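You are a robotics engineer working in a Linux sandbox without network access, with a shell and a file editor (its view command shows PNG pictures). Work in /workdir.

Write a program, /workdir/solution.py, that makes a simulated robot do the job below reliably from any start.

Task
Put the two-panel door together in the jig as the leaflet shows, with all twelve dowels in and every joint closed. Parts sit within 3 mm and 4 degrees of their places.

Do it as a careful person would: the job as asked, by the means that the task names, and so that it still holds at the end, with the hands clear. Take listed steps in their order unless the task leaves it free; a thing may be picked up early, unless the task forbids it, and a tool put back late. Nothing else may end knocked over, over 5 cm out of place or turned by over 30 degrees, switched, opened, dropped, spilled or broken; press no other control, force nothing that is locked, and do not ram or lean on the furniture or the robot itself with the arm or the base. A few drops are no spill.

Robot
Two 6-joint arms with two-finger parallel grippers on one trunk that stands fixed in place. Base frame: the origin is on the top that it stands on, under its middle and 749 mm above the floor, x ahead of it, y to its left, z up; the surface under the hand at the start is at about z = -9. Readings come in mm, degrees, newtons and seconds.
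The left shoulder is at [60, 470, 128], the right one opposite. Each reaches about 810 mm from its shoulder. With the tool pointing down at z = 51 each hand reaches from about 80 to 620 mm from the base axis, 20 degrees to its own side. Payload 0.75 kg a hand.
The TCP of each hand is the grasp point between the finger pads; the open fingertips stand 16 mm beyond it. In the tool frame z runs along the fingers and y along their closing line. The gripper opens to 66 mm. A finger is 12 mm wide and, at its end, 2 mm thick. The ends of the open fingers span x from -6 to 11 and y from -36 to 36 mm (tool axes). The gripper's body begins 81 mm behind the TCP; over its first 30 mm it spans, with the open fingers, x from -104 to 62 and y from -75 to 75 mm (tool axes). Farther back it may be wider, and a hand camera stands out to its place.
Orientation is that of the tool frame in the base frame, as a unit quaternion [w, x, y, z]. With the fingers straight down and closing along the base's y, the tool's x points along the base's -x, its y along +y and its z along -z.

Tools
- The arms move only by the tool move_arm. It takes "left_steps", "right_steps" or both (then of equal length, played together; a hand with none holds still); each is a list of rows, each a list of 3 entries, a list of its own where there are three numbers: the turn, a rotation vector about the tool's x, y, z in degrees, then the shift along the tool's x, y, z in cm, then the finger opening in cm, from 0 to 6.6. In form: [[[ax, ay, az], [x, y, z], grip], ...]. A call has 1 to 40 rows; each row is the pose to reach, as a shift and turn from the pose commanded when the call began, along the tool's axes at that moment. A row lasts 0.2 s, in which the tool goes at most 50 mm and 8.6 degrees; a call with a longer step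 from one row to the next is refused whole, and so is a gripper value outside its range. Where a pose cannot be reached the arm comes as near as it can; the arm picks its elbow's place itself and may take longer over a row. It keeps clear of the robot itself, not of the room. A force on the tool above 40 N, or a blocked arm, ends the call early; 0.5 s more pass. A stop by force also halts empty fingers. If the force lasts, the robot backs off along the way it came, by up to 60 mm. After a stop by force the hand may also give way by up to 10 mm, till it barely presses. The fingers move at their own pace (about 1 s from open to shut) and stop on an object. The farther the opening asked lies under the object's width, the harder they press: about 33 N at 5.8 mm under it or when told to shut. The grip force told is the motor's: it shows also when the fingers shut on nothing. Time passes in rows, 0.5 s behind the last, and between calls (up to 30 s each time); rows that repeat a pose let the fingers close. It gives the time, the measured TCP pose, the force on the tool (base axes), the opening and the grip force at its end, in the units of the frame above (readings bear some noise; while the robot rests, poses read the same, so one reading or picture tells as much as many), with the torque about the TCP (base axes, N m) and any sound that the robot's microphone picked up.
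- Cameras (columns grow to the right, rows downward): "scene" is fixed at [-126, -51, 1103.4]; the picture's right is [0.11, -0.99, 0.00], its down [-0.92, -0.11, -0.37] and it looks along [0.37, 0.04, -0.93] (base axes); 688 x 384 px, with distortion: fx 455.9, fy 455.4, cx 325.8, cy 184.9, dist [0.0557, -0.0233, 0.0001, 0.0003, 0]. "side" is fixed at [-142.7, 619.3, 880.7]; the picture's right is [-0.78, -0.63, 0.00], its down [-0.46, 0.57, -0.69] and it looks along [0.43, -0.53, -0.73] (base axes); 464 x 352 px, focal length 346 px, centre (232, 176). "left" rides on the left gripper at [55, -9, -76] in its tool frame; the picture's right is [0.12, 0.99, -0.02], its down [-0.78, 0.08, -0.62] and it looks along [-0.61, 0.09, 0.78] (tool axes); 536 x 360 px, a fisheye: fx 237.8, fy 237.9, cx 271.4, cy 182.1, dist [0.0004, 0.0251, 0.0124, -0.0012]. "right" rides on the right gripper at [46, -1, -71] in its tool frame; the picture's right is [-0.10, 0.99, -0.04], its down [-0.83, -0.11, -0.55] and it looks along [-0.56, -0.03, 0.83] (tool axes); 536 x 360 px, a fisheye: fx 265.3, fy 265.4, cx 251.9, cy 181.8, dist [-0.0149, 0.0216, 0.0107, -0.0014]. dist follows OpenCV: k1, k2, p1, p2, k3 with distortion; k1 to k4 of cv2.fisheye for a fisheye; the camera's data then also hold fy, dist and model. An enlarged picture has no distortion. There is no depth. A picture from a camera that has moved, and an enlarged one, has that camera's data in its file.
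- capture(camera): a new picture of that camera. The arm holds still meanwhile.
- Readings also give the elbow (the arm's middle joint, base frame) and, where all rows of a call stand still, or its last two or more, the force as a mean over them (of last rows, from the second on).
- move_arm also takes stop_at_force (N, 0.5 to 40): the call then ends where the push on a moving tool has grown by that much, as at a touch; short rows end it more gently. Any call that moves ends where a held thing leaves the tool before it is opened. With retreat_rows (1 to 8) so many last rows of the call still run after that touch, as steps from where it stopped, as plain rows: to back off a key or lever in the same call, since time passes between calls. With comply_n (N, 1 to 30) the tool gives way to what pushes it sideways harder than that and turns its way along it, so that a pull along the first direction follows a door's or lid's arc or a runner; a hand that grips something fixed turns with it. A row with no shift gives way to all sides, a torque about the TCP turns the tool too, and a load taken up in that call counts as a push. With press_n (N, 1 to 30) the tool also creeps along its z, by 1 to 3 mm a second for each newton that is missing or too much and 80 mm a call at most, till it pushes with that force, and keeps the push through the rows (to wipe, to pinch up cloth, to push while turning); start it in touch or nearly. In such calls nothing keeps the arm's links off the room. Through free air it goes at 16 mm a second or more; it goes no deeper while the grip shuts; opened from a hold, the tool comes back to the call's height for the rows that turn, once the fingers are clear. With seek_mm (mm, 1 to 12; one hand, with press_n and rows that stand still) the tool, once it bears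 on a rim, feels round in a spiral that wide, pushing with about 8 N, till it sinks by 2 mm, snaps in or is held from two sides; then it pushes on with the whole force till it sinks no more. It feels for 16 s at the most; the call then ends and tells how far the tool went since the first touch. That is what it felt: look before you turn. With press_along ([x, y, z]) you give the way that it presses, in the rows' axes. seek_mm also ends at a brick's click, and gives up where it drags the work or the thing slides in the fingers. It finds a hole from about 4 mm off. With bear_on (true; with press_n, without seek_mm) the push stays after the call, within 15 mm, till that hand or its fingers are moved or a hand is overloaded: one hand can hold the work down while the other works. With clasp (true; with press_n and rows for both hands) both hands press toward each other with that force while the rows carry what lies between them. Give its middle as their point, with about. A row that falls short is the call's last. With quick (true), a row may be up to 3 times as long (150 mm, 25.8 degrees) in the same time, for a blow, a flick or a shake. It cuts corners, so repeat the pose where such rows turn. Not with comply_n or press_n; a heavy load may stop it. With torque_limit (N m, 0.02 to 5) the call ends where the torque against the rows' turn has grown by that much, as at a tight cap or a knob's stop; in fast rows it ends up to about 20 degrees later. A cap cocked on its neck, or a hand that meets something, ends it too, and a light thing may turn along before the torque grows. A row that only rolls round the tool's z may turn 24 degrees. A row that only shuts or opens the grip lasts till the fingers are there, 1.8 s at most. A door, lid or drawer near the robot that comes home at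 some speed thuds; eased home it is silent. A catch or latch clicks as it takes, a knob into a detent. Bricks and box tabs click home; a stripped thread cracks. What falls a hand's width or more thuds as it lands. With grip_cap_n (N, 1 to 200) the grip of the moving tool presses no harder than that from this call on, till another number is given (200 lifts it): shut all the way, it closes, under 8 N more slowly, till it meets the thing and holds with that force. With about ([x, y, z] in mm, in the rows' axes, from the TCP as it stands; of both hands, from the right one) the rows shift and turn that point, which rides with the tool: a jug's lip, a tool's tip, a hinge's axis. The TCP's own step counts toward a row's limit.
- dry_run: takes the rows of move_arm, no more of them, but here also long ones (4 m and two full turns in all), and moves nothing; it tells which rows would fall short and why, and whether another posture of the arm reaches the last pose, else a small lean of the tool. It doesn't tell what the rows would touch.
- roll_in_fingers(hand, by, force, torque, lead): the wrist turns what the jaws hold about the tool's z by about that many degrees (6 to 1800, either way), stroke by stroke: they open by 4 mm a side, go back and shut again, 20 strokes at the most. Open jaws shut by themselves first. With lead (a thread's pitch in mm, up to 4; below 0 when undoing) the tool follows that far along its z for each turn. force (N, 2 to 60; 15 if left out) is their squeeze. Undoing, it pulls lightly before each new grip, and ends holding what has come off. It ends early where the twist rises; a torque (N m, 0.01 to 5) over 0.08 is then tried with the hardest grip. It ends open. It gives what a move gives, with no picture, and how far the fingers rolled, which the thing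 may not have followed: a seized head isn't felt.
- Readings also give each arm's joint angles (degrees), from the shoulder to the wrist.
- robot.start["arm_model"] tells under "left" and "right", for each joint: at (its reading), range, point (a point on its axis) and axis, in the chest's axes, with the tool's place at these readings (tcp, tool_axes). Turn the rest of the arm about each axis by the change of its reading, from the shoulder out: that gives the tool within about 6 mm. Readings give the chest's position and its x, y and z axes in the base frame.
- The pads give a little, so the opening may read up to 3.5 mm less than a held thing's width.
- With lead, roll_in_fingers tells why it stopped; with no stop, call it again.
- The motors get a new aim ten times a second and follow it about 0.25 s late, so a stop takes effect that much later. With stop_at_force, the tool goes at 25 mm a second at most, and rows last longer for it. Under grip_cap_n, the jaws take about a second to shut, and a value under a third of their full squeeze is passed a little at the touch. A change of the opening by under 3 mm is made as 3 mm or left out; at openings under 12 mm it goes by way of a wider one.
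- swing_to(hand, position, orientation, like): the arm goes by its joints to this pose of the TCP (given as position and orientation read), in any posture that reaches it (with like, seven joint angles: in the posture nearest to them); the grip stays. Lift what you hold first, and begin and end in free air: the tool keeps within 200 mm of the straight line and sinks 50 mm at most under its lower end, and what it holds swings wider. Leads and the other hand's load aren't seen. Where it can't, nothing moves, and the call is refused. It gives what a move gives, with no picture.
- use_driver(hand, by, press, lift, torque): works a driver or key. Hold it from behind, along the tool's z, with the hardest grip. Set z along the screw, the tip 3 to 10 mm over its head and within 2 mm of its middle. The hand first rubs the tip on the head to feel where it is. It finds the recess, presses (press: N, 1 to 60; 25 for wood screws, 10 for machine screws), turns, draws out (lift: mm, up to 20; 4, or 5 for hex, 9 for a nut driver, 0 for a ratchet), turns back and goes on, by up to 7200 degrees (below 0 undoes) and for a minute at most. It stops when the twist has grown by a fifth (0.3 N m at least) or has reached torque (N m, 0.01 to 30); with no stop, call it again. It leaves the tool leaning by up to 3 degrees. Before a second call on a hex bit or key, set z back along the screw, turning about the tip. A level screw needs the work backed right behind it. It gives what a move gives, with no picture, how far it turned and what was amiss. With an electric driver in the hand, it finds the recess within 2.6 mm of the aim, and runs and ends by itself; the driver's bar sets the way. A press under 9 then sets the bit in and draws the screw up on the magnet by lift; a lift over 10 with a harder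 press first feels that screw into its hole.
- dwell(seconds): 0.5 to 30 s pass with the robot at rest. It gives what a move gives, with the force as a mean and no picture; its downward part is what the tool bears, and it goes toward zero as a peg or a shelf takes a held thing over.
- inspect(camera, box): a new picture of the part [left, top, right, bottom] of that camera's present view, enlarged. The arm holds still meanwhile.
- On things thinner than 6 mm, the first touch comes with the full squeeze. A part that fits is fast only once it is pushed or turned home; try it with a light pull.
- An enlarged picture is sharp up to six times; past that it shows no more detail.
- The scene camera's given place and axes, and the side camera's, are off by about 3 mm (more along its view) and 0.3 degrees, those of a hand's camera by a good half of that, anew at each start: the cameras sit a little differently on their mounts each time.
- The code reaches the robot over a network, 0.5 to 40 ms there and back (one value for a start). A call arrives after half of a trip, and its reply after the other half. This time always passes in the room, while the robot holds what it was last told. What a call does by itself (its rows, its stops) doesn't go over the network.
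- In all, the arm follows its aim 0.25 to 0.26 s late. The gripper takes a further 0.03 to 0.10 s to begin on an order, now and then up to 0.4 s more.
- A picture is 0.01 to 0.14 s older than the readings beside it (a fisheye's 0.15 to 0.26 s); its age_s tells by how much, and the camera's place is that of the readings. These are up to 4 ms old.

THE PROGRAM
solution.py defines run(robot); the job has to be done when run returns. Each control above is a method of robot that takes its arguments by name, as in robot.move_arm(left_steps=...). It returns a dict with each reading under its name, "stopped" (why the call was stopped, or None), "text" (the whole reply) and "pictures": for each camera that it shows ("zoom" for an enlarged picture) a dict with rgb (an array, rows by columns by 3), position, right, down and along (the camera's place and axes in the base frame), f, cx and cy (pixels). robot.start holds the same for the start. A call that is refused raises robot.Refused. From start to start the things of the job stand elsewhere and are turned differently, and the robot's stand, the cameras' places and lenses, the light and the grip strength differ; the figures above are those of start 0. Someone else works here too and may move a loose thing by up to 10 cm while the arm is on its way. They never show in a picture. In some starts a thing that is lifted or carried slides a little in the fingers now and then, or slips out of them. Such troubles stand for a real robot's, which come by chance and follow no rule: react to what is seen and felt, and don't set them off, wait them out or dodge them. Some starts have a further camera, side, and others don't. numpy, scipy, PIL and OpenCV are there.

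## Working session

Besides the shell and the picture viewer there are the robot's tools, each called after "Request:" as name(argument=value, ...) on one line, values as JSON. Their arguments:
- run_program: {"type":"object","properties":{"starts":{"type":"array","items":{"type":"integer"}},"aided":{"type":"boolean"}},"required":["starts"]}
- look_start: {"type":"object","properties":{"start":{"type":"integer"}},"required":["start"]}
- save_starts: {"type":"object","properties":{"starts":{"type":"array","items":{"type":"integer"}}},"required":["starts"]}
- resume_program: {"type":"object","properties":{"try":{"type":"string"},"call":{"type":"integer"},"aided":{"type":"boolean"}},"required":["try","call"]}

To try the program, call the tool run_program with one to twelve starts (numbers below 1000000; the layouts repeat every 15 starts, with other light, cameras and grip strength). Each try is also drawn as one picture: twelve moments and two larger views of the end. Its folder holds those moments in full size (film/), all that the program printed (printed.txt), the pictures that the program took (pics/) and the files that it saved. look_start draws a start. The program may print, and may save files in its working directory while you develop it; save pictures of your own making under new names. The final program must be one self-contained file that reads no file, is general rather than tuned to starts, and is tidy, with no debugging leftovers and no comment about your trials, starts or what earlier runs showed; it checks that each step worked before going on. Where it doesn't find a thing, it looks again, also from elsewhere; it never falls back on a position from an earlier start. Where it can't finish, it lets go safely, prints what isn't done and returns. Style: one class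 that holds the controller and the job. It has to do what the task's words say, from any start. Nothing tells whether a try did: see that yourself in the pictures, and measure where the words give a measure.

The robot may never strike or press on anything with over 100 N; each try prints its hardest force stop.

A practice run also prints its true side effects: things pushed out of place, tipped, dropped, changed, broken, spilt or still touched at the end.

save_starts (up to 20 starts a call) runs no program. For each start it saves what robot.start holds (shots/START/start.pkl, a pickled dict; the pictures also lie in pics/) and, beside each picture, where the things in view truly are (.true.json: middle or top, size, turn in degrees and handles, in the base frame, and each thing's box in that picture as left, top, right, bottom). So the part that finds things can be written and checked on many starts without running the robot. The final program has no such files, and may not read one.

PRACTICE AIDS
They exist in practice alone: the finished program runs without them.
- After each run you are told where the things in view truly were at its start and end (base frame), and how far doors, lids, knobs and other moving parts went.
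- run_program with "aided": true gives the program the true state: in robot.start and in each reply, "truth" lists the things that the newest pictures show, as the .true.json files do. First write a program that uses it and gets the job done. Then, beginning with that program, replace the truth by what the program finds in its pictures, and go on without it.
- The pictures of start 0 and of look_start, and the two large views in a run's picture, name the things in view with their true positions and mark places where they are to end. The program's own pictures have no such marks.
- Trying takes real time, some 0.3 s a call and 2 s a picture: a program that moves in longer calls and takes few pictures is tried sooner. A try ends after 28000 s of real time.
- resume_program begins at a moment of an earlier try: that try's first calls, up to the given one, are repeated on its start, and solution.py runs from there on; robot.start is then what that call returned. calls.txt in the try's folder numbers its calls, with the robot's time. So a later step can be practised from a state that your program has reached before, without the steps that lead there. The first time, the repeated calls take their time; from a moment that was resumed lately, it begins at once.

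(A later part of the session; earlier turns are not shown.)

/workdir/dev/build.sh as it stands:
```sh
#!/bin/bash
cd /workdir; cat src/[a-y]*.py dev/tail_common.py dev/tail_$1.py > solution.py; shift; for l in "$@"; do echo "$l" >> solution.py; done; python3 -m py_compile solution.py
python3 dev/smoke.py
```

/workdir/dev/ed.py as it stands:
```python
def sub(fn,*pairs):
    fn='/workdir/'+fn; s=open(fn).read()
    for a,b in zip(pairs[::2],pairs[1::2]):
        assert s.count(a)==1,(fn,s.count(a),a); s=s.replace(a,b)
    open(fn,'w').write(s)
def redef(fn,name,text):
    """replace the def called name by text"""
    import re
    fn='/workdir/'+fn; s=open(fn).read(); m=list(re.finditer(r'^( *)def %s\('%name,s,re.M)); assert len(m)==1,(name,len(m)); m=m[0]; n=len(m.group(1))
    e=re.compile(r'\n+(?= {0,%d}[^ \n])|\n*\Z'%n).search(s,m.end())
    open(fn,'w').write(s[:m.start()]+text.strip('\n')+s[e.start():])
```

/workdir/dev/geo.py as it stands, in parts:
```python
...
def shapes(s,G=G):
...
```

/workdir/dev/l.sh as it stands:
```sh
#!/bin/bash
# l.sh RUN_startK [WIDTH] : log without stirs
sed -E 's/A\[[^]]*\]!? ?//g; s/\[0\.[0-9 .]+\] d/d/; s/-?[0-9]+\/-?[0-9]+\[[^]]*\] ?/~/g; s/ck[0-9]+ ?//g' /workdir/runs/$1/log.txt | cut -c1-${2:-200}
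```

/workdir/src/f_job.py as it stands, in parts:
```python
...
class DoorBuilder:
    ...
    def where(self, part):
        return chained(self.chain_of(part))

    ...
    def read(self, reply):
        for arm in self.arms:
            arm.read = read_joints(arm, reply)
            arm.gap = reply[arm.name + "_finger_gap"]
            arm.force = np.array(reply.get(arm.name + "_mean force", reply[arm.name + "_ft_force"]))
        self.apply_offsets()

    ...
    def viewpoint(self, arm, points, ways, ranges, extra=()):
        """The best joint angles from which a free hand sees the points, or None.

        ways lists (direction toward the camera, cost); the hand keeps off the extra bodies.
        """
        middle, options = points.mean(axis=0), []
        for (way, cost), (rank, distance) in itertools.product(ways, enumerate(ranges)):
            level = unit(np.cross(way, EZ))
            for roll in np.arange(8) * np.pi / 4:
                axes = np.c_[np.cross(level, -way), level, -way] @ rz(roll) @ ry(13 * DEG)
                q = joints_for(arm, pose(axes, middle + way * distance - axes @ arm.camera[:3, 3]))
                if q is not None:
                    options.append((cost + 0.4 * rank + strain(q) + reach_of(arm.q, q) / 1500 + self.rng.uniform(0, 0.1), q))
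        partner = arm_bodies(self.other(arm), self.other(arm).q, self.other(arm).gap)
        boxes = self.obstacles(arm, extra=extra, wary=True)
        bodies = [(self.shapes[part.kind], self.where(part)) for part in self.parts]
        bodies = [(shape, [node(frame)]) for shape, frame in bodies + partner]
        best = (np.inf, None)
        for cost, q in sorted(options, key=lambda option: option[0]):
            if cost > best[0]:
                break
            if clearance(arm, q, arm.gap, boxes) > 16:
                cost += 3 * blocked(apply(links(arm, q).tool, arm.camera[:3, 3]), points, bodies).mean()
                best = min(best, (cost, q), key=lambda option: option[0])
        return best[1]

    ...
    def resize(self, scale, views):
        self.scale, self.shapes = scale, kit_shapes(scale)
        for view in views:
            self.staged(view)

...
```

```bash
cd /workdir; dev/l.sh 052_start121 200 | head -24; ls runs/052_start121 | head -30; python3 -c "
import cv2,numpy as np,glob
a=cv2.imread(sorted(glob.glob('runs/052_start121/*_seek.jpg'))[-1])
t=[a[:,i*536:(i+1)*536] for i in range(a.shape[1]//536)]
t=[cv2.resize(x,(480,480)) for x in t]; t+=[t[0]*0]*(6-len(t))
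cv2.imwrite('/tmp/m.jpg',np.vstack([np.hstack(t[:3]),np.hstack(t[3:6])]))"
```

```text
== 18 stile t=0 
DROP #1189 stile [182 106 339.]

SETBACK #1191 the stile has slipped out of the left hand ['advance', 'hand_over', 'travel', 'go', 'follow', 'check_grips']

#1199 roll s98 t80 r95 r95 p89 p75 
#1207 roll s98 t81 r94 r93 p81 p75 
#1208 pale 1 None 0.55 [245 79 15 77 0 -135.] 
#1216 pale 3 None 0.43 [250 79 3 77 0 -92.] 
#1216 seek 0.90 d [0.6 -2.5 -1.2 -8.5 0 -0.3] 
#1223 pale 6 None 0.25 [248 80 8 77 -1 -100.] 
#1223 seek 0.92 d [-0.1 -0.1 0.1 -0.5 0 -0.1] grooves [0.2 -0.] 
FOUND stile [244 80 17 -103 0 -36.] None 
SETBACK #1223 no hand can get at the stile ['advance', 'set_aside', 'hold_for']

#1230 roll s98 t87 r88 r93 p82 p87 s92 
SETBACK #1230 no hand can get at the stile ['advance', 'set_aside', 'hold_for']

#1237 roll s97 t87 r91 r94 p88 p87 s92 
SETBACK #1237 no hand can get at the stile ['advance', 'set_aside', 'hold_for']

#1244 roll s98 t87 r90 r93 p88 p87 s93 
SETBACK #1244 no hand can get at the stile ['advance', 'set_aside', 'hold_for']
1199_roll.jpg
1207_roll.jpg
1208_pale.jpg
1216_pale.jpg
1216_seek.jpg
1223_pale.jpg
1223_seek.jpg
1230_roll.jpg
1237_roll.jpg
1244_roll.jpg
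1251_roll.jpg
1258_roll.jpg
calls.txt
ck_1191.pkl
ck_1223.pkl
ck_1230.pkl
ck_1237.pkl
ck_1244.pkl
ck_1251.pkl
ck_1258.pkl
fail_left.jpg
fail_right.jpg
fail_scene.jpg
film
film.png
log.txt
pale_1208.pkl
pale_1216.pkl
pale_1223.pkl
pics
```

View /tmp/m.jpg

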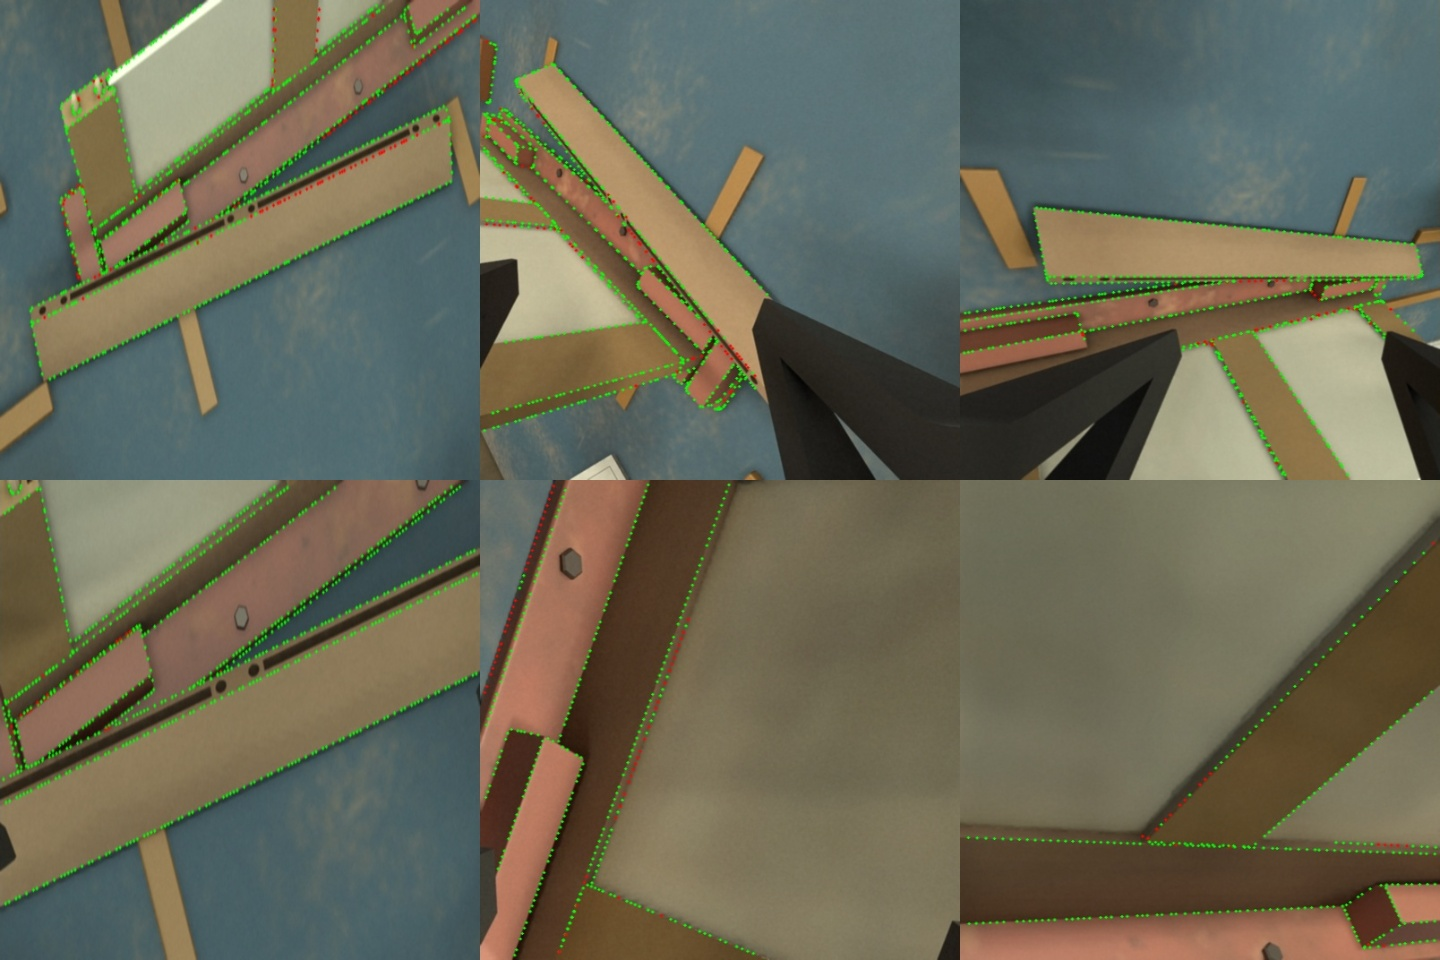

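```bash
cd /workdir && cat src/e_arm.py
```

```text
# ---------------------------------------------------------------- the arms

UPPER_ARM, FOREARM, HAND = 305.94, 300.0, 199.75
KINK = np.arctan2(60, 300)
LIMITS = np.array([[-110, 110], [-75, 68], [24, 165], [-168, 168], [14, 120], [-170, 170]]) * DEG
LEVERS = np.array([500, 500, 400, 200, 250, 150.0])
STIFFNESS = np.array([43, 265, 227, 78, 37, 10.4]) * 1000
DEAD_BAND = np.array([0.27, 0.62, 0.33, 0.17, 0.12, 0.22]) * DEG
EXTRA_LAG = np.array([0.06, 0, 0.005, 0.012, 0.095, 0.04])
FINGERTIP = np.array([3.0, 0, 16.0])
PAD = np.array([3.0, 0, 11.0])
WIDE_OPEN = 66.0


def links(arm, q):
    """The poses of upper arm, forearm and tool, and each joint's axis with a point on it."""
    waist, shoulder = arm.base[:3, :3] @ rz(q[0]), arm.base[:3, 3]
    upper = pose(waist @ ry(q[1] + KINK), shoulder)
    fore = pose(waist @ ry(q[1] + q[2]), shoulder + upper[:3, 2] * UPPER_ARM)
    wrist = fore[:3, 3] + fore[:3, 2] * FOREARM
    rolled = fore[:3, :3] @ rz(q[3])
    hand = rolled @ ry(q[4]) @ rz(q[5])
    return Rec(upper=upper, fore=fore, tool=pose(hand, wrist + hand[:, 2] * HAND),
               points=np.array([shoulder, shoulder, fore[:3, 3], wrist, wrist, wrist]),
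               axes=np.array([waist[:, 2], waist[:, 1], waist[:, 1], fore[:3, 2], rolled[:, 1], hand[:, 2]]))


def jacobian(chain, point):
    """How a point that rides with the tool shifts and turns with each joint, in base axes."""
    return np.r_[np.cross(chain.axes, point - chain.points).T, chain.axes.T]


def joints_for(arm, tool, slack=0.0):
    """The joint angles for a tool pose with the elbow up and the wrist bent down, or None."""
    tool = inv(arm.base) @ tool
    wrist = tool[:3, 3] - tool[:3, 2] * HAND
    cosine = (wrist @ wrist - UPPER_ARM ** 2 - FOREARM ** 2) / (2 * UPPER_ARM * FOREARM)
    if abs(cosine) > 1:
        return None
    waist, bend = np.arctan2(wrist[1], wrist[0]), np.arccos(cosine)
    lean = (np.arctan2(np.hypot(*wrist[:2]), wrist[2])
            - np.arctan2(FOREARM * np.sin(bend), UPPER_ARM + FOREARM * cosine))
    rest = (rz(waist) @ ry(lean + bend)).T @ tool[:3, :3]
    q = np.array([waist, lean - KINK, bend + KINK, np.arctan2(rest[1, 2], rest[0, 2]),
                  np.arccos(np.clip(rest[2, 2], -1, 1)), np.arctan2(rest[2, 1], -rest[2, 0])])
    return q if ((q > LIMITS[:, 0] - slack) & (q < LIMITS[:, 1] + slack)).all() else None


def strain(q):
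    """Grows as joints come near the ends of their range."""
    room = np.minimum(q - LIMITS[:, 0], LIMITS[:, 1] - q)
    return float((np.clip(1 - room / (np.array([10, 10, 25, 25, 20, 15]) * DEG), 0, None) ** 2).sum())


def sag(chain):
    """How far each joint gives way under the arm's own weight."""
    torque = np.zeros(6)
    for moment, count in ((chain.upper[:3, :3] @ [750, 0, 5650], 2), (chain.fore[:3, 2] * 1750, 3),
                          (chain.tool[:3, 2] * 420, 6)):
        torque[:count] += chain.axes[:count] @ np.cross(EZ, moment)
    return torque / STIFFNESS


def read_pose(reply, name):
    w, x, y, z = reply[name + "_orientation"]
    return pose(Rotation.from_quat([x, y, z, w]).as_matrix(), reply[name + "_position"])


def read_joints(arm, reply):
    """The joint readings, sharpened by the reading of the tool's pose."""
    q = np.array(reply[arm.name + "_joint angles"])[[0, 1, 3, 4, 5, 6]] * DEG * arm.signs
    chain, tool = links(arm.nominal, q), read_pose(reply, arm.name)
    weights = 1 / spread(0.04, 0.035)
    rows = np.r_[jacobian(chain, tool[:3, 3]) * weights[:, None], np.eye(6) / (0.03 * DEG)]
    return q + np.linalg.lstsq(rows, np.r_[offset_between(chain.tool, tool) * weights, np.zeros(6)], rcond=None)[0]


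def lens_of(start, name):
    picture = start["pictures"][name]
    return {**picture, "rgb": None, "name": name, "size": np.array(picture["rgb"].shape[1::-1])}


def forget_errors(arm):
    """Takes an arm's joint readings, its footing and its camera's mount at face value."""
    arm.offsets, arm.mount = np.zeros(6), np.zeros(6)
    arm.base = arm.footing = arm.nominal.base


def make_arm(name, start):
    side = 1 if name == "left" else -1
    shoulder = np.round(np.array(start["arm_model"][name]["point"][1]) + start["chest position"])
    arm = Rec(name=name, side=side, signs=np.array([-side, 1, 1, -side, 1, -side]), shoulder=shoulder,
              nominal=Rec(base=shift(*shoulder)), lens=lens_of(start, name), heading=np.zeros(6), bias=np.zeros(6),
              samples=0, wear=0, grip=WIDE_OPEN, held=None, aim=None, tool=None)
    arm.camera = inv(read_pose(start, name)) @ camera_pose(arm.lens)
    forget_errors(arm)
    return arm


# ---------------------------------------------------------------- keeping clear

def skin(body, pitch):
    """Points all over a solid with eight corners."""
    cube = body.corners.reshape(2, 2, 2, 3)
    counts = [int(np.linalg.norm(np.diff(cube, axis=axis), axis=-1).max() / pitch) + 2 for axis in range(3)]
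    grid = np.array(list(itertools.product(*[np.linspace(0, 1, count) for count in counts])))
    grid = grid[((grid == 0) | (grid == 1)).any(axis=1)]
    shares = np.stack([1 - grid, grid], axis=2)
    return np.einsum("ni,nj,nk,ijkc->nc", shares[:, 0], shares[:, 1], shares[:, 2], cube)


@functools.lru_cache(maxsize=None)
def hand_shape(gap, camera):
    """The fingers and the gripper's body, with points on them and the room that each point needs."""
    sections = [(16.5, -2.5, 8.5, 0, 2.5), (8, -5, 11.5, 0, 8), (-2, -9, 15, 0, 14), (-15, -15, 19, 1, 20),
                (-42, -28, 29, 4, 29), (-72, -22, 24, 6, 29)]
    fingers = [solid([(x, side * (gap / 2 + y), z) for z, *cut in pair for x in cut[:2] for y in cut[2:]])
               for side in (-1, 1) for pair in zip(sections, sections[1:])]
    body = [block((-22, -75, -97), (24, 75, -70)), block((-42, -24, -135), (30, 24, -85)),
            block((-75, -20, -136), (-42, 20, -110)), block((-114, -26, -138), (-72, 26, -96)),
            block(np.array(camera) + (-7, -9, -22), np.array(camera) + (17, 9, -1)),
            block((-33, -33, -220), (33, 33, -135))]
    shape = make_shape(fingers + body)
    skins = [skin(piece, min(9 - piece.middle[2] / 6, 24)) for piece in shape.solids]
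    shape.points = np.concatenate(skins)
    shape.pads = np.repeat([0] * len(fingers) + [6] * len(body), [len(points) for points in skins])
    shape.fingers = make_shape(fingers + body[:1])
    return shape


def hand_of(arm, gap):
    return hand_shape(int(round(gap)), tuple(arm.camera[:3, 3].round()))


UPPER_SHAPE = make_shape([block((-75, -40, 40), (25, 40, 330))])
FORE_SHAPE = make_shape([block((-30, -52, -25), (30, 52, 70)), block((-28, -28, 70), (28, 28, 262))])
UPPER_POINTS = skin(UPPER_SHAPE.solids[0], 60)
FORE_POINTS = np.concatenate([skin(body, 30) for body in FORE_SHAPE.solids])


def arm_bodies(arm, q, gap):
    chain = links(arm, q)
    return [(UPPER_SHAPE, chain.upper), (FORE_SHAPE, chain.fore), (hand_of(arm, gap), chain.tool)]


def boxed(bodies, frail=()):
    """The boxes round the solids of (shape, pose) pairs. Distances from frail bodies count half."""
    pieces = [(piece, inv(frame), weight) for group, weight in ((bodies, 1), (frail, 0.5))
              for shape, frame in group for piece in shape.solids]
    backs = [weight * shift(*-piece.middle) @ back for piece, back, weight in pieces]
    halves = [weight * piece.half for piece, _, weight in pieces]
    return Rec(backs=np.array(backs, np.float32)[:, :3].transpose(1, 0, 2).reshape(-1, 4),
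               halves=np.array(halves, np.float32).T.reshape(-1, 1))


def distances(points, boxes):
    """About how far each box (row) is from each point (column); below zero inside."""
    local = boxes.backs @ np.c_[points, np.ones(len(points))].astype(np.float32).T
    np.abs(local, out=local)
    local -= boxes.halves
    return local.reshape(3, -1, len(points)).max(axis=0)


def clearances(arm, q, gap, boxes, load=None):
    """The distances of an arm, with the points that it carries, from each box, from itself and from its waist axis."""
    chain, hand = links(arm, q), hand_of(arm, gap)
    ahead, pads = hand.points, hand.pads
    if load is not None:
        ahead, pads = np.r_[ahead, load], np.r_[pads, np.zeros(len(load))]
    points = apply(chain.tool, ahead)
    limbs = np.r_[apply(chain.fore, FORE_POINTS), apply(chain.upper, UPPER_POINTS[UPPER_POINTS[:, 2] > 200])]
    itself = boxed([(UPPER_SHAPE, chain.upper), (FORE_SHAPE, chain.fore)])
    pads = np.r_[pads, np.full(len(limbs), 5)].astype(np.float32)
    return np.r_[(distances(np.r_[points, limbs], boxes) - pads).min(axis=1),
                 distances(points[ahead[:, 2] > -134], itself).min() + 10,
                 (chain.points[3] - chain.points[0]) @ np.cross(chain.axes[1], EZ) - 30]


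def clearance(arm, q, gap, boxes, load=None):
    return clearances(arm, q, gap, boxes, load).min()


def reach_of(start, end):
    return float(np.linalg.norm((end - start) * LEVERS))


def find_path(start, goal, rooms, rng, wanted):
    """Joint waypoints from start to goal that keep all of rooms(q) at wanted, but for near their ends; or None."""
    ends = [(end, np.minimum(rooms(end), max(rooms(end).min(), wanted / 2)) - 2) for end in (start, goal)]

    def advance(here, there):
        length, gone, last = max(reach_of(here, there), 1e-6), 0.0, here
        while True:
            q = here + (there - here) * min(gone / length, 1)
            needed = np.minimum(*[least + 0.06 * reach_of(q, end) for end, least in ends])
            spare = (rooms(q) - np.minimum(needed, wanted)).min()
            if spare < 0 or gone >= length:
                return (last, False) if spare < 0 else (there, True)
            gone, last = gone + max(7.0, 0.7 * spare), q

    if advance(start, goal)[1]:
        return [start, goal]
    trees = [[[start]], [[goal]]]
    for attempt in range(500):
        scatter = rng.normal(size=6) * (60 + attempt) / LEVERS - np.array([0, 0.2, 0, 0, 0, 0])
        target, branches = np.clip(start + (goal - start) * rng.uniform(-0.1, 1.1) + scatter, *LIMITS.T), {}
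        for side in (attempt % 2, 1 - attempt % 2):
            branch = min(trees[side], key=lambda known: reach_of(known[-1], target))
            target, arrived = advance(branch[-1], target)
            branches[side] = branch + [target]
            if reach_of(branch[-1], target) > 10:
                trees[side].append(branches[side])
        if arrived:
            path = branches[0] + branches[1][-2::-1]
            for _ in range(12):
                i, j = sorted(rng.choice(len(path) - 1, 2, replace=False))
                cut = [path[n] + (path[n + 1] - path[n]) * rng.uniform() for n in (i, j)]
                if advance(*cut)[1]:
                    path = path[:i + 1] + cut + path[j + 1:]
            return path
    return None


def paced(arm, path, step):
    """Joint angles along a path, one for each row, that ease in and out; step(q) is a row's most in mm."""
    fine = np.concatenate([np.linspace(a, b, int(reach_of(a, b) / 15) + 2)[1:] for a, b in zip(path, path[1:])])
    steps = minimum_filter1d([step(q) for q in fine], 5)
    fine = np.r_[[path[0]], fine]
    tools = [links(arm, q).tool for q in fine]
    twists = np.array([twist_between(a, b) for a, b in zip(tools, tools[1:])])
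    costs = np.max([np.linalg.norm(twists[:, :3], axis=1), np.linalg.norm(twists[:, 3:], axis=1) * 330,
                    np.abs(np.diff(fine, axis=0)).max(axis=1) * 280], axis=0)
    marks = np.r_[0, np.cumsum(costs / steps + 1e-9)]
    count = 2
    while True:
        speeds = np.minimum(np.minimum(np.arange(count) + 1, count - np.arange(count) - 0.4) / 3, 1)
        if speeds.sum() >= marks[-1]:
            stations = np.cumsum(speeds) / speeds.sum() * marks[-1]
            return list(np.array([np.interp(stations, marks, column) for column in fine.T]).T)
        count += 1
```

```bash
cd /workdir && cat src/b_shapes.py | sed -n 60,164p; grep -n "^def \|^[A-Z_]* =" src/a_geom.py src/b_shapes.py | head -50
```

```text
def ring(centre, radius, up=1):
    """A hole's rim in a face across z, as four arcs."""
    angles = (np.arange(24) - 2.5) * np.pi / 12
    out = np.zeros((24, 4, 3))
    out[:, 0] = np.c_[np.cos(angles), np.sin(angles), 0 * angles] * radius + centre
    out[:, 1] = np.c_[-np.sin(angles), np.cos(angles), 0 * angles]
    out[:, 2:] = EZ * up
    return list(out.reshape(4, 6, 4, 3))


def rod_outline(rod, eye):
    """The silhouette of a dowel that stands along z: its two sides and its chamfered ends."""
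    sight = eye - rod.middle
    toward = unit(sight * [1, 1, 0])
    side = np.cross(EZ, toward)
    heights = np.linspace(-1, 1, 21)[:, None] * (rod.half - rod.taper - 0.5) * EZ
    points = [rod.middle + heights + sign * side * rod.radius for sign in (-1, 1)]
    ways = [np.tile(EZ, (21, 1))] * 2
    angles = np.linspace(-0.9, 0.9, 7)[:, None]
    for end in (-1, 1):
        slope = (sight[2] * end - rod.half) / max(np.linalg.norm(sight[:2]), 1e-6)
        outward = -toward * np.sign(slope)
        tip_shows = abs(slope) * (rod.radius - rod.tip) < rod.taper
        radius, height = (rod.tip, rod.half) if tip_shows else (rod.radius, rod.half - rod.taper)
        points.append(rod.middle + end * height * EZ + radius * (np.cos(angles) * outward + np.sin(angles) * side))
        ways.append(np.cos(angles) * side - np.sin(angles) * outward)
    return np.concatenate(points), np.concatenate(ways), np.repeat(np.arange(4), [21, 21, 7, 7])


def make_shape(solids, edges=(), rods=(), blunt=False):
    edges = list(edges)
    return Rec(solids=solids, half=solids[0].half, rods=list(rods), blunt=blunt,
               edges=np.concatenate(edges) if edges else np.zeros((0, 4, 3)),
               lines=np.repeat(np.arange(len(edges)), [len(edge) for edge in edges]).astype(np.int64))


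def plain_shape(half, marks=(), foot=False, rods=()):
    """A box about its middle or, with foot, standing on its origin."""
    low, high = -np.array(half, float), np.array(half, float)
    if foot:
        low[2], high[2] = 0, 2 * high[2]
    return make_shape([block(low, high)], block_edges(low, high) + list(marks), rods)


def stile_shape(k):
    half, marks = STILE * k, []
    for side in (-1, 1):
        marks += [arc for x in HOLES for arc in ring((side * x * k, 0, half[2]), BORE * k)]
        corners = [(side * x * k, y * GROOVE * k, half[2]) for x, y in ((16, -1), (163, -1), (163, 1), (16, 1))]
        marks += [line(corners[i - 1], corners[i], EZ) for i in range(4)]
    return plain_shape(half, marks)


def rail_shape(k, grooved):
    (x, _, z), lip, floor = RAIL * k, GROOVE * k, (RAIL[0] - GROOVE_DEPTH) * k
    edges = block_edges(-RAIL * k, RAIL * k)
    for side in grooved:
        edges = [edge[(edge[:, 0, 0] * side < floor) | (np.abs(edge[:, 0, 1]) > lip)] for edge in edges]
        edges += [line((side * x, y, -z), (side * x, y, z), side * EX) for y in (-lip, lip)]
        for end in (-1, 1):
            notch = [(side * a, b, end * z) for a, b in ((x, -lip), (floor, -lip), (floor, lip), (x, lip))]
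            edges += [line(notch[i], notch[i + 1], end * EZ) for i in range(3)]
    for side, end in itertools.product((-1, 1), repeat=2):
        edges += ring((side * HOLES[0] * k, 0, end * z), BORE * k, end)
    return make_shape([block(-RAIL * k, RAIL * k)], edges)


def panel_shape(k):
    """A board with chamfered edges, of which only the silhouette is sharp."""
    signs = np.array(list(itertools.product((-1, 1), repeat=3)))
    hull = solid(np.r_[signs * (PANEL - [2, 0, 2]), signs * (PANEL - [0, 1.1, 0])] * k)
    shape = make_shape([hull], hull_edges(hull), blunt=True)
    hull.corners = signs * PANEL * k
    return shape


def jig_shape(k):
    """A base with two chamfered cheeks and a stop at each end."""
    solids = [block(np.array([-224.5, -34.5, 0]) * k, np.array([224.5, 34.5, JIG_FLOOR]) * k)]
    for a in (-1, 1):
        section = [(0, JIG_FLOOR), (20, JIG_FLOOR), (20, JIG_TOP), (2, JIG_TOP), (0, JIG_TOP - 5)]
        solids.append(solid(k * np.array([(a * (200.75 + 1.05 * d), y, z) for y in (-26, 26) for d, z in section])))
        for b in (-1, 1):
            solids.append(solid(k * np.array([(a * x, b * (6.2 + d), z) for x in (118, 198) for d, z in section])))
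    return make_shape(solids, [edge for body in solids for edge in hull_edges(body)])


def dowel_seats(k):
    return [np.array([30 * (2.5 - i), 17 * row, 22.5]) * k for row in (1, -1) for i in range(6)]


def kit_shapes(k):
    """The shapes of a kit that is k times the nominal size. Planks and slats are stiles and rails seen from afar."""
    def rod(middle):
        return Rec(middle=middle, half=DOWEL[2] * k, radius=DOWEL[0] * k, tip=1.8 * k, taper=2.0 * k)

    tray = np.array([91.8, 32, 9]) * k
    return dict(jig=jig_shape(k), plank=plain_shape(STILE * k), stile=stile_shape(k), slat=plain_shape(RAIL * k),
                rail=rail_shape(k, [1]), twin=rail_shape(k, [-1, 1]), panel=panel_shape(k),
                dowel=make_shape([block(-DOWEL * k * [0.7, 0.7, 0.9], DOWEL * k * [0.7, 0.7, 0.9])], [], [rod(np.zeros(3))]),
                stock=plain_shape(tray, foot=True, rods=[rod(seat) for seat in dowel_seats(k)]),
                tray=plain_shape(tray, foot=True), rack=plain_shape(np.array([85, 50, 14]) * k, foot=True))


src/a_geom.py:16:DEG = np.pi / 180
src/a_geom.py:18:DOWN = np.diag([-1.0, 1.0, -1.0])
src/a_geom.py:23:def turn(vector):
src/a_geom.py:27:def rx(angle):
src/a_geom.py:31:def ry(angle):
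src/a_geom.py:35:def rz(angle):
src/a_geom.py:39:def pose(rotation=None, position=(0, 0, 0)):
src/a_geom.py:47:def shift(x=0.0, y=0.0, z=0.0):
src/a_geom.py:51:def inv(frame):
src/a_geom.py:55:def apply(frame, points):
src/a_geom.py:59:def twisted(frame, twist):
src/a_geom.py:63:def poses_of(twists):
src/a_geom.py:69:def twist_between(start, end):
src/a_geom.py:74:def offset_between(start, end):
src/a_geom.py:79:def unit(vector):
src/a_geom.py:83:def cross_matrix(v):
src/a_geom.py:87:def carried(frame):
src/a_geom.py:93:def levelled(frame):
src/a_geom.py:97:def spread(mm, degrees):
src/a_geom.py:102:def changed(record, **fields):
src/a_geom.py:106:def node(frame):
src/a_geom.py:111:def restore(nodes, frames):
src/a_geom.py:116:def chained(chain):
src/b_shapes.py:4:STILE = np.array([200, 6, 21.0])
src/b_shapes.py:5:RAIL = np.array([21, 6, 90.0])
src/b_shapes.py:6:PANEL = np.array([72.5, 2.5, 94])
src/b_shapes.py:7:DOWEL = np.array([3, 3, 17.5])
src/b_shapes.py:8:HALVES = dict(stile=STILE, rail=RAIL, twin=RAIL, panel=PANEL, dowel=DOWEL)
src/b_shapes.py:9:WEIGHTS = dict(stile=1.1, rail=0.5, twin=0.5, panel=0.75, dowel=0.0)
src/b_shapes.py:10:HOLES = (10, 169, 189)
src/b_shapes.py:12:RAIL_HOLE = 21.0
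src/b_shapes.py:16:def solid(corners):
src/b_shapes.py:24:def block(low, high):
src/b_shapes.py:28:def line(start, end, face, other=None):
src/b_shapes.py:39:def block_edges(low, high):
src/b_shapes.py:50:def hull_edges(body):
src/b_shapes.py:61:def ring(centre, radius, up=1):
src/b_shapes.py:71:def rod_outline(rod, eye):
src/b_shapes.py:90:def make_shape(solids, edges=(), rods=(), blunt=False):
src/b_shapes.py:97:def plain_shape(half, marks=(), foot=False, rods=()):
src/b_shapes.py:105:def stile_shape(k):
src/b_shapes.py:114:def rail_shape(k, grooved):
src/b_shapes.py:128:def panel_shape(k):
src/b_shapes.py:137:def jig_shape(k):
src/b_shapes.py:148:def dowel_seats(k):
src/b_shapes.py:152:def kit_shapes(k):
```

```bash
cd /workdir && cat > /tmp/e.py <<'EOF'
exec(open('/workdir/dev/ed.py').read())
sub('src/f_job.py','''        bodies = [(self.shapes[part.kind], self.where(part)) for part in self.parts]
''','''        bodies = [(self.shapes[part.kind], self.where(part)) for part in self.parts if not part.missing]
''')
EOF
python3 /tmp/e.py; grep -c "for part in self.parts if not part.missing" src/f_job.py; dev/build.sh job PATIENCE=6; tail -3 solution.py; df -h /workdir | tail -1; free -m | head -2
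```

```text
2
smoke ok inspect
    pickle.dump(b.robot.tr,open('truth.pkl','wb'))
    print('done %d real %.0f cpu %.0f'%(sum(bool(s.done and s.part) for s in b.steps),time.time()-t0,time.process_time()))
PATIENCE=6
/dev/vda        252G   17G   65G  20% /
               total        used        free      shared  buff/cache   available
Mem:            3984         437        3428          13         374        3547
```

Request:
run_program(starts=[141,142,143,146,149,150,151,153,154])

```text
start 141: the program ran to its end; ended at 4427 s after 1344 calls; force stops 0; side effects: none; picture: runs/053_start141/film.png
truly, at the start (base frame, mm): door stile middle [406.0, 9.0, 0.0], turned -84.0 degrees; door stile middle [225.0, -40.0, 0.0], turned -96.0 degrees; single-grooved rail middle [316.0, 399.0, 5.0], turned 101.0 degrees; twin-grooved rail middle [319.0, 264.0, 5.0], turned -93.0 degrees; single-grooved rail middle [308.0, 328.0, 5.0], turned 92.0 degrees; door panel middle [375.0, -379.0, 89.0], turned -90.0 degrees; door panel middle [443.0, -379.0, 89.0], turned -90.0 degrees; fluted dowel middle [240.0, -305.0, 13.0], turned -90.0 degrees; fluted dowel middle [240.0, -335.0, 13.0], turned -90.0 degrees; fluted dowel middle [240.0, -364.0, 13.0], turned -90.0 degrees; fluted dowel middle [240.0, -393.0, 13.0], turned -90.0 degrees; fluted dowel middle [240.0, -423.0, 13.0], turned -90.0 degrees; fluted dowel middle [240.0, -452.0, 13.0], turned -90.0 degrees; fluted dowel middle [273.0, -305.0, 13.0], turned -90.0 degrees; fluted dowel middle [273.0, -335.0, 13.0], turned -90.0 degrees; fluted dowel middle [273.0, -364.0, 13.0], turned -90.0 degrees
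truly, at the end (base frame, mm): door stile middle [311.0, -33.0, 236.0], turned -90.0 degrees; door stile middle [311.0, -33.0, 19.0], turned -90.0 degrees; single-grooved rail middle [311.0, -208.0, 128.0], turned 91.0 degrees; twin-grooved rail middle [311.0, -33.0, 128.0], turned -91.0 degrees; single-grooved rail middle [311.0, 142.0, 128.0], turned -90.0 degrees; door panel middle [311.0, -121.0, 127.0], turned 90.0 degrees; door panel middle [311.0, 54.0, 127.0], turned -90.0 degrees
done 19 real 5108 cpu 285

start 142: the program ran to its end; ended at 4735 s after 1463 calls; force stops 0; side effects: none; picture: runs/053_start142/film.png
truly, at the start (base frame, mm): door stile middle [423.0, -42.0, 7.0], turned -78.0 degrees; door stile middle [233.0, 10.0, 8.0], turned -89.0 degrees; single-grooved rail middle [324.0, 247.0, 13.0], turned -87.0 degrees; twin-grooved rail middle [325.0, 312.0, 13.0], turned -93.0 degrees; single-grooved rail middle [331.0, 396.0, 13.0], turned -103.0 degrees; door panel middle [352.0, -393.0, 93.0], turned -94.0 degrees; door panel middle [412.0, -397.0, 93.0], turned -94.0 degrees; fluted dowel middle [221.0, -314.0, 20.0], turned -94.0 degrees; fluted dowel middle [219.0, -342.0, 20.0], turned -94.0 degrees; fluted dowel middle [218.0, -370.0, 20.0], turned -94.0 degrees; fluted dowel middle [216.0, -398.0, 20.0], turned -94.0 degrees; fluted dowel middle [214.0, -426.0, 20.0], turned -94.0 degrees; fluted dowel middle [212.0, -454.0, 20.0], turned -94.0 degrees; fluted dowel middle [253.0, -316.0, 20.0], turned -94.0 degrees; fluted dowel middle [251.0, -344.0, 20.0], turned -94.0 degrees; fluted dowel middle [249.0, -372.0, 20.0], turned -94.0 degrees
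truly, at the end (base frame, mm): door stile middle [310.0, -43.0, 234.0], turned -94.0 degrees; door stile middle [310.0, -44.0, 26.0], turned -94.0 degrees; single-grooved rail middle [299.0, -211.0, 130.0], turned 86.0 degrees; twin-grooved rail middle [310.0, -43.0, 130.0], turned -94.0 degrees; single-grooved rail middle [321.0, 124.0, 130.0], turned -93.0 degrees; door panel middle [304.0, -127.0, 129.0], turned 86.0 degrees; door panel middle [315.0, 40.0, 129.0], turned -94.0 degrees; fluted dowel middle [311.0, -34.0, 46.0], turned -77.0 degrees; fluted dowel middle [309.0, -53.0, 46.0], turned -111.0 degrees; fluted dowel middle [321.0, 133.0, 46.0], turned 96.0 degrees; fluted dowel middle [320.0, 114.0, 46.0], turned 41.0 degrees; fluted dowel middle [300.0, -202.0, 46.0], turned -113.0 degrees; fluted dowel middle [298.0, -221.0, 46.0], turned 158.0 degrees; fluted dowel middle [310.0, -34.0, 212.0], turned -141.0 degrees; fluted dowel middle [309.0, -53.0, 211.0], turned 47.0 degrees; fluted dowel middle [321.0, 134.0, 211.0], turned 24.0 degrees
   #1276 stopped in row 7 (right hand): the held thing left the tool; the commanded pose is now the measured one
Setback: the stile has slipped out of the right hand.
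done 19 real 5145 cpu 301

start 143: the program ran to its end; ended at 4188 s after 1322 calls; force stops 0; side effects: none; picture: runs/053_start143/film.png
truly, at the start (base frame, mm): door stile middle [401.0, 5.0, 3.0], turned -93.0 degrees; door stile middle [203.0, -44.0, 3.0], turned -88.0 degrees; single-grooved rail middle [297.0, 332.0, 8.0], turned 82.0 degrees; twin-grooved rail middle [299.0, 244.0, 8.0], turned 89.0 degrees; single-grooved rail middle [309.0, 395.0, 8.0], turned -94.0 degrees; door panel middle [383.0, -370.0, 91.0], turned -89.0 degrees; door panel middle [445.0, -369.0, 91.0], turned -89.0 degrees; fluted dowel middle [247.0, -300.0, 16.0], turned -89.0 degrees; fluted dowel middle [247.0, -329.0, 16.0], turned -89.0 degrees; fluted dowel middle [248.0, -358.0, 16.0], turned -89.0 degrees; fluted dowel middle [248.0, -386.0, 16.0], turned -89.0 degrees; fluted dowel middle [249.0, -415.0, 16.0], turned -89.0 degrees; fluted dowel middle [249.0, -444.0, 16.0], turned -89.0 degrees; fluted dowel middle [280.0, -299.0, 16.0], turned -89.0 degrees; fluted dowel middle [280.0, -328.0, 16.0], turned -89.0 degrees; fluted dowel middle [280.0, -357.0, 16.0], turned -89.0 degrees
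truly, at the end (base frame, mm): door stile middle [314.0, -26.0, 22.0], turned -89.0 degrees; door stile middle [314.0, -25.0, 236.0], turned -89.0 degrees; single-grooved rail middle [317.0, -198.0, 129.0], turned 92.0 degrees; twin-grooved rail middle [315.0, -25.0, 129.0], turned -89.0 degrees; single-grooved rail middle [312.0, 147.0, 129.0], turned -89.0 degrees; door panel middle [316.0, -112.0, 128.0], turned -89.0 degrees; door panel middle [313.0, 61.0, 128.0], turned -89.0 degrees
done 19 real 4768 cpu 266

start 146: the program ran to its end; ended at 4823 s after 1522 calls; force stops 1, the hardest at 40 N; side effects: none; picture: runs/053_start146/film.png
truly, at the start (base frame, mm): door stile middle [363.0, -48.0, 3.0], turned -95.0 degrees; door stile middle [215.0, 43.0, 3.0], turned -89.0 degrees; single-grooved rail middle [299.0, 281.0, 8.0], turned -95.0 degrees; twin-grooved rail middle [293.0, 354.0, 8.0], turned -92.0 degrees; single-grooved rail middle [283.0, 414.0, 8.0], turned -91.0 degrees; door panel middle [336.0, -352.0, 92.0], turned -92.0 degrees; door panel middle [400.0, -354.0, 92.0], turned -92.0 degrees; fluted dowel middle [203.0, -274.0, 16.0], turned -92.0 degrees; fluted dowel middle [199.0, -422.0, 16.0], turned -92.0 degrees; door leaflet middle [618.0, 290.0, 137.0], turned -84.0 degrees
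truly, at the end (base frame, mm): door stile middle [283.0, -5.0, 241.0], turned -92.0 degrees; door stile middle [283.0, -5.0, 22.0], turned -92.0 degrees; single-grooved rail middle [289.0, 172.0, 132.0], turned -91.0 degrees; twin-grooved rail middle [283.0, -5.0, 132.0], turned -92.0 degrees; single-grooved rail middle [278.0, -182.0, 132.0], turned 88.0 degrees; door panel middle [281.0, -93.0, 131.0], turned 88.0 degrees; door panel middle [286.0, 83.0, 131.0], turned -92.0 degrees
   #1193 stopped in row 2 (left hand): the force on the tool passed its limit at 40 N (the readings are from after the stop); the commanded pose is now the measured one
done 19 real 5533 cpu 285

start 149: the program ran to its end; ended at 4667 s after 1441 calls; force stops 0; side effects: none; picture: runs/053_start149/film.png
truly, at the start (base frame, mm): door stile middle [389.0, -57.0, 9.0], turned -84.0 degrees; door stile middle [182.0, -5.0, 8.0], turned -93.0 degrees; single-grooved rail middle [326.0, 314.0, 14.0], turned -96.0 degrees; twin-grooved rail middle [329.0, 392.0, 14.0], turned -88.0 degrees; single-grooved rail middle [327.0, 243.0, 14.0], turned -103.0 degrees; door panel middle [351.0, -389.0, 99.0], turned -93.0 degrees; door panel middle [415.0, -392.0, 99.0], turned -93.0 degrees; fluted dowel middle [219.0, -309.0, 22.0], turned -93.0 degrees; fluted dowel middle [218.0, -339.0, 22.0], turned -93.0 degrees; fluted dowel middle [216.0, -368.0, 22.0], turned -93.0 degrees; fluted dowel middle [215.0, -398.0, 22.0], turned -93.0 degrees; fluted dowel middle [214.0, -428.0, 22.0], turned -93.0 degrees; fluted dowel middle [212.0, -458.0, 22.0], turned -93.0 degrees; fluted dowel middle [253.0, -310.0, 22.0], turned -93.0 degrees; fluted dowel middle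 [252.0, -340.0, 22.0], turned -93.0 degrees; fluted dowel middle [250.0, -370.0, 22.0], turned -93.0 degrees
truly, at the end (base frame, mm): door stile middle [303.0, -42.0, 29.0], turned -93.0 degrees; door stile middle [303.0, -42.0, 250.0], turned -93.0 degrees; single-grooved rail middle [295.0, -220.0, 139.0], turned 88.0 degrees; twin-grooved rail middle [303.0, -42.0, 139.0], turned -93.0 degrees; single-grooved rail middle [311.0, 136.0, 139.0], turned -92.0 degrees; door panel middle [299.0, -131.0, 138.0], turned -93.0 degrees; door panel middle [307.0, 46.0, 138.0], turned -92.0 degrees; fluted dowel middle [304.0, -32.0, 50.0], turned -83.0 degrees; fluted dowel middle [303.0, -52.0, 50.0], turned -77.0 degrees; fluted dowel middle [312.0, 146.0, 50.0], turned 38.0 degrees; fluted dowel middle [303.0, -32.0, 225.0], turned -123.0 degrees; fluted dowel middle [302.0, -52.0, 225.0], turned 38.0 degrees; fluted dowel middle [311.0, 146.0, 225.0], turned -23.0 degrees; fluted dowel middle [310.0, 126.0, 225.0], turned 29.0 degrees
done 19 real 5019 cpu 285

start 150: the program ran to its end; ended at 4184 s after 1295 calls; force stops 0; side effects: none; picture: runs/053_start150/film.png
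truly, at the start (base frame, mm): door stile middle [368.0, -67.0, -1.0], turned -94.0 degrees; door stile middle [250.0, 0.0, 0.0], turned -94.0 degrees; single-grooved rail middle [347.0, 327.0, 5.0], turned 88.0 degrees; twin-grooved rail middle [324.0, 249.0, 5.0], turned 86.0 degrees; single-grooved rail middle [357.0, 397.0, 5.0], turned -89.0 degrees; door panel middle [354.0, -377.0, 84.0], turned -94.0 degrees; door panel middle [414.0, -381.0, 84.0], turned -94.0 degrees; fluted dowel middle [223.0, -297.0, 12.0], turned -94.0 degrees; fluted dowel middle [221.0, -325.0, 12.0], turned -94.0 degrees; fluted dowel middle [219.0, -353.0, 12.0], turned -94.0 degrees; fluted dowel middle [217.0, -381.0, 12.0], turned -94.0 degrees; fluted dowel middle [215.0, -409.0, 12.0], turned -94.0 degrees; fluted dowel middle [213.0, -436.0, 12.0], turned -94.0 degrees; fluted dowel middle [255.0, -299.0, 12.0], turned -94.0 degrees; fluted dowel middle [253.0, -327.0, 12.0], turned -94.0 degrees; fluted dowel middle [251.0, -355.0, 12.0], turned -94.0 degrees
truly, at the end (base frame, mm): door stile middle [314.0, -27.0, 225.0], turned -94.0 degrees; door stile middle [314.0, -27.0, 18.0], turned -94.0 degrees; single-grooved rail middle [326.0, 139.0, 122.0], turned -94.0 degrees; twin-grooved rail middle [314.0, -27.0, 122.0], turned -94.0 degrees; single-grooved rail middle [302.0, -193.0, 122.0], turned 85.0 degrees; door panel middle [308.0, -110.0, 121.0], turned 86.0 degrees; door panel middle [320.0, 57.0, 121.0], turned -94.0 degrees; fluted dowel middle [315.0, -18.0, 39.0], turned -80.0 degrees; fluted dowel middle [314.0, -37.0, 38.0], turned 65.0 degrees; fluted dowel middle [327.0, 148.0, 38.0], turned 40.0 degrees; fluted dowel middle [325.0, 130.0, 38.0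], turned 70.0 degrees; fluted dowel middle [303.0, -184.0, 38.0], turned -110.0 degrees; fluted dowel middle [315.0, -18.0, 204.0], turned 10.0 degrees; fluted dowel middle [314.0, -36.0, 202.0], turned 39.0 degrees; fluted dowel middle [326.0, 149.0, 203.0], turned 134.0 degrees; fluted dowel middle [325.0, 130.0, 202.0], turned 38.0 degrees
done 19 real 5203 cpu 297

start 151: the program ran to its end; ended at 4563 s after 1415 calls; force stops 0; side effects: none; picture: runs/053_start151/film.png
truly, at the start (base frame, mm): door stile middle [377.0, 22.0, 8.0], turned -98.0 degrees; door stile middle [199.0, 49.0, 8.0], turned -95.0 degrees; single-grooved rail middle [321.0, 267.0, 13.0], turned -103.0 degrees; twin-grooved rail middle [316.0, 354.0, 13.0], turned -92.0 degrees; single-grooved rail middle [334.0, 436.0, 13.0], turned -111.0 degrees; door panel middle [331.0, -344.0, 93.0], turned -95.0 degrees; door panel middle [396.0, -349.0, 93.0], turned -95.0 degrees; fluted dowel middle [201.0, -262.0, 21.0], turned -95.0 degrees; fluted dowel middle [199.0, -290.0, 21.0], turned -95.0 degrees; fluted dowel middle [197.0, -318.0, 21.0], turned -95.0 degrees; fluted dowel middle [194.0, -346.0, 21.0], turned -95.0 degrees; fluted dowel middle [192.0, -374.0, 21.0], turned -95.0 degrees; fluted dowel middle [190.0, -402.0, 21.0], turned -95.0 degrees; fluted dowel middle [233.0, -265.0, 21.0], turned -95.0 degrees; fluted dowel middle [231.0, -293.0, 21.0], turned -95.0 degrees; fluted dowel middle [228.0, -321.0, 21.0], turned -95.0 degrees
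truly, at the end (base frame, mm): door stile middle [295.0, 6.0, 27.0], turned -95.0 degrees; door stile middle [295.0, 6.0, 235.0], turned -95.0 degrees; single-grooved rail middle [309.0, 173.0, 131.0], turned -96.0 degrees; twin-grooved rail middle [294.0, 6.0, 131.0], turned -94.0 degrees; single-grooved rail middle [280.0, -161.0, 131.0], turned 85.0 degrees; door panel middle [288.0, -77.0, 130.0], turned -95.0 degrees; door panel middle [302.0, 90.0, 130.0], turned -95.0 degrees; fluted dowel middle [295.0, 15.0, 48.0], turned -110.0 degrees; fluted dowel middle [295.0, 15.0, 212.0], turned -23.0 degrees; fluted dowel middle [294.0, -3.0, 212.0], turned 41.0 degrees
done 19 real 5454 cpu 286

start 153: the program ran to its end; ended at 4734 s after 1499 calls; force stops 0; side effects: none; picture: runs/053_start153/film.png
truly, at the start (base frame, mm): door stile middle [378.0, 1.0, 6.0], turned -92.0 degrees; door stile middle [205.0, -15.0, 6.0], turned -91.0 degrees; single-grooved rail middle [316.0, 354.0, 11.0], turned 78.0 degrees; twin-grooved rail middle [305.0, 274.0, 11.0], turned 78.0 degrees; single-grooved rail middle [301.0, 415.0, 11.0], turned -101.0 degrees; door panel middle [337.0, -340.0, 95.0], turned -93.0 degrees; door panel middle [400.0, -343.0, 95.0], turned -93.0 degrees; fluted dowel middle [205.0, -260.0, 19.0], turned -93.0 degrees; fluted dowel middle [204.0, -290.0, 19.0], turned -93.0 degrees; fluted dowel middle [203.0, -319.0, 19.0], turned -93.0 degrees; fluted dowel middle [201.0, -349.0, 19.0], turned -93.0 degrees; fluted dowel middle [200.0, -378.0, 19.0], turned -93.0 degrees; fluted dowel middle [199.0, -408.0, 19.0], turned -93.0 degrees; fluted dowel middle [239.0, -262.0, 19.0], turned -93.0 degrees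; fluted dowel middle [237.0, -291.0, 19.0], turned -93.0 degrees; fluted dowel middle [236.0, -321.0, 19.0], turned -93.0 degrees
truly, at the end (base frame, mm): door stile middle [288.0, 8.0, 244.0], turned -93.0 degrees; door stile middle [289.0, 8.0, 25.0], turned -93.0 degrees; single-grooved rail middle [281.0, -168.0, 134.0], turned 87.0 degrees; twin-grooved rail middle [289.0, 8.0, 134.0], turned 87.0 degrees; single-grooved rail middle [296.0, 184.0, 134.0], turned -93.0 degrees; door panel middle [285.0, -79.0, 133.0], turned -93.0 degrees; door panel middle [292.0, 96.0, 133.0], turned -93.0 degrees
done 19 real 5329 cpu 289

start 154: the program ran to its end; ended at 4655 s after 1474 calls; force stops 1, the hardest at 40 N; side effects: none; picture: runs/053_start154/film.png
truly, at the start (base frame, mm): door stile middle [407.0, 44.0, 6.0], turned -105.0 degrees; door stile middle [174.0, -4.0, 7.0], turned -94.0 degrees; single-grooved rail middle [295.0, 379.0, 12.0], turned 83.0 degrees; twin-grooved rail middle [308.0, 313.0, 12.0], turned 84.0 degrees; single-grooved rail middle [317.0, 442.0, 12.0], turned -101.0 degrees; door panel middle [331.0, -323.0, 94.0], turned -93.0 degrees; door panel middle [393.0, -326.0, 94.0], turned -93.0 degrees; fluted dowel middle [200.0, -243.0, 20.0], turned -93.0 degrees; fluted dowel middle [199.0, -272.0, 20.0], turned -93.0 degrees; fluted dowel middle [197.0, -301.0, 20.0], turned -93.0 degrees; fluted dowel middle [195.0, -330.0, 20.0], turned -93.0 degrees; fluted dowel middle [194.0, -358.0, 20.0], turned -93.0 degrees; fluted dowel middle [192.0, -387.0, 20.0], turned -93.0 degrees; fluted dowel middle [233.0, -245.0, 20.0], turned -93.0 degrees; fluted dowel middle [231.0, -274.0,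 20.0], turned -93.0 degrees; fluted dowel middle [230.0, -302.0, 20.0], turned -93.0 degrees
truly, at the end (base frame, mm): door stile middle [286.0, 26.0, 240.0], turned -93.0 degrees; door stile middle [286.0, 26.0, 26.0], turned -93.0 degrees; single-grooved rail middle [277.0, -147.0, 133.0], turned 87.0 degrees; twin-grooved rail middle [286.0, 26.0, 133.0], turned 87.0 degrees; single-grooved rail middle [296.0, 198.0, 133.0], turned -93.0 degrees; door panel middle [281.0, -61.0, 132.0], turned -93.0 degrees; door panel middle [291.0, 111.0, 132.0], turned -93.0 degrees; fluted dowel middle [287.0, 35.0, 47.0], turned -83.0 degrees; fluted dowel middle [286.0, 16.0, 47.0], turned 70.0 degrees; fluted dowel middle [296.0, 208.0, 47.0], turned 45.0 degrees; fluted dowel middle [295.0, 188.0, 47.0], turned 38.0 degrees; fluted dowel middle [287.0, 35.0, 216.0], turned -34.0 degrees; fluted dowel middle [286.0, 16.0, 216.0], turned -22.0 degrees; fluted dowel middle [296.0, 208.0, 216.0], turned 87.0 degrees; fluted dowel middle [295.0, 189.0, 216.0], turned -20.0 degrees
   #1008 stopped in row 2 (left hand): the force on the tool passed its limit at 40 N (the readings are from after the stop); the commanded pose is now the measured one
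done 19 real 5196 cpu 293
```

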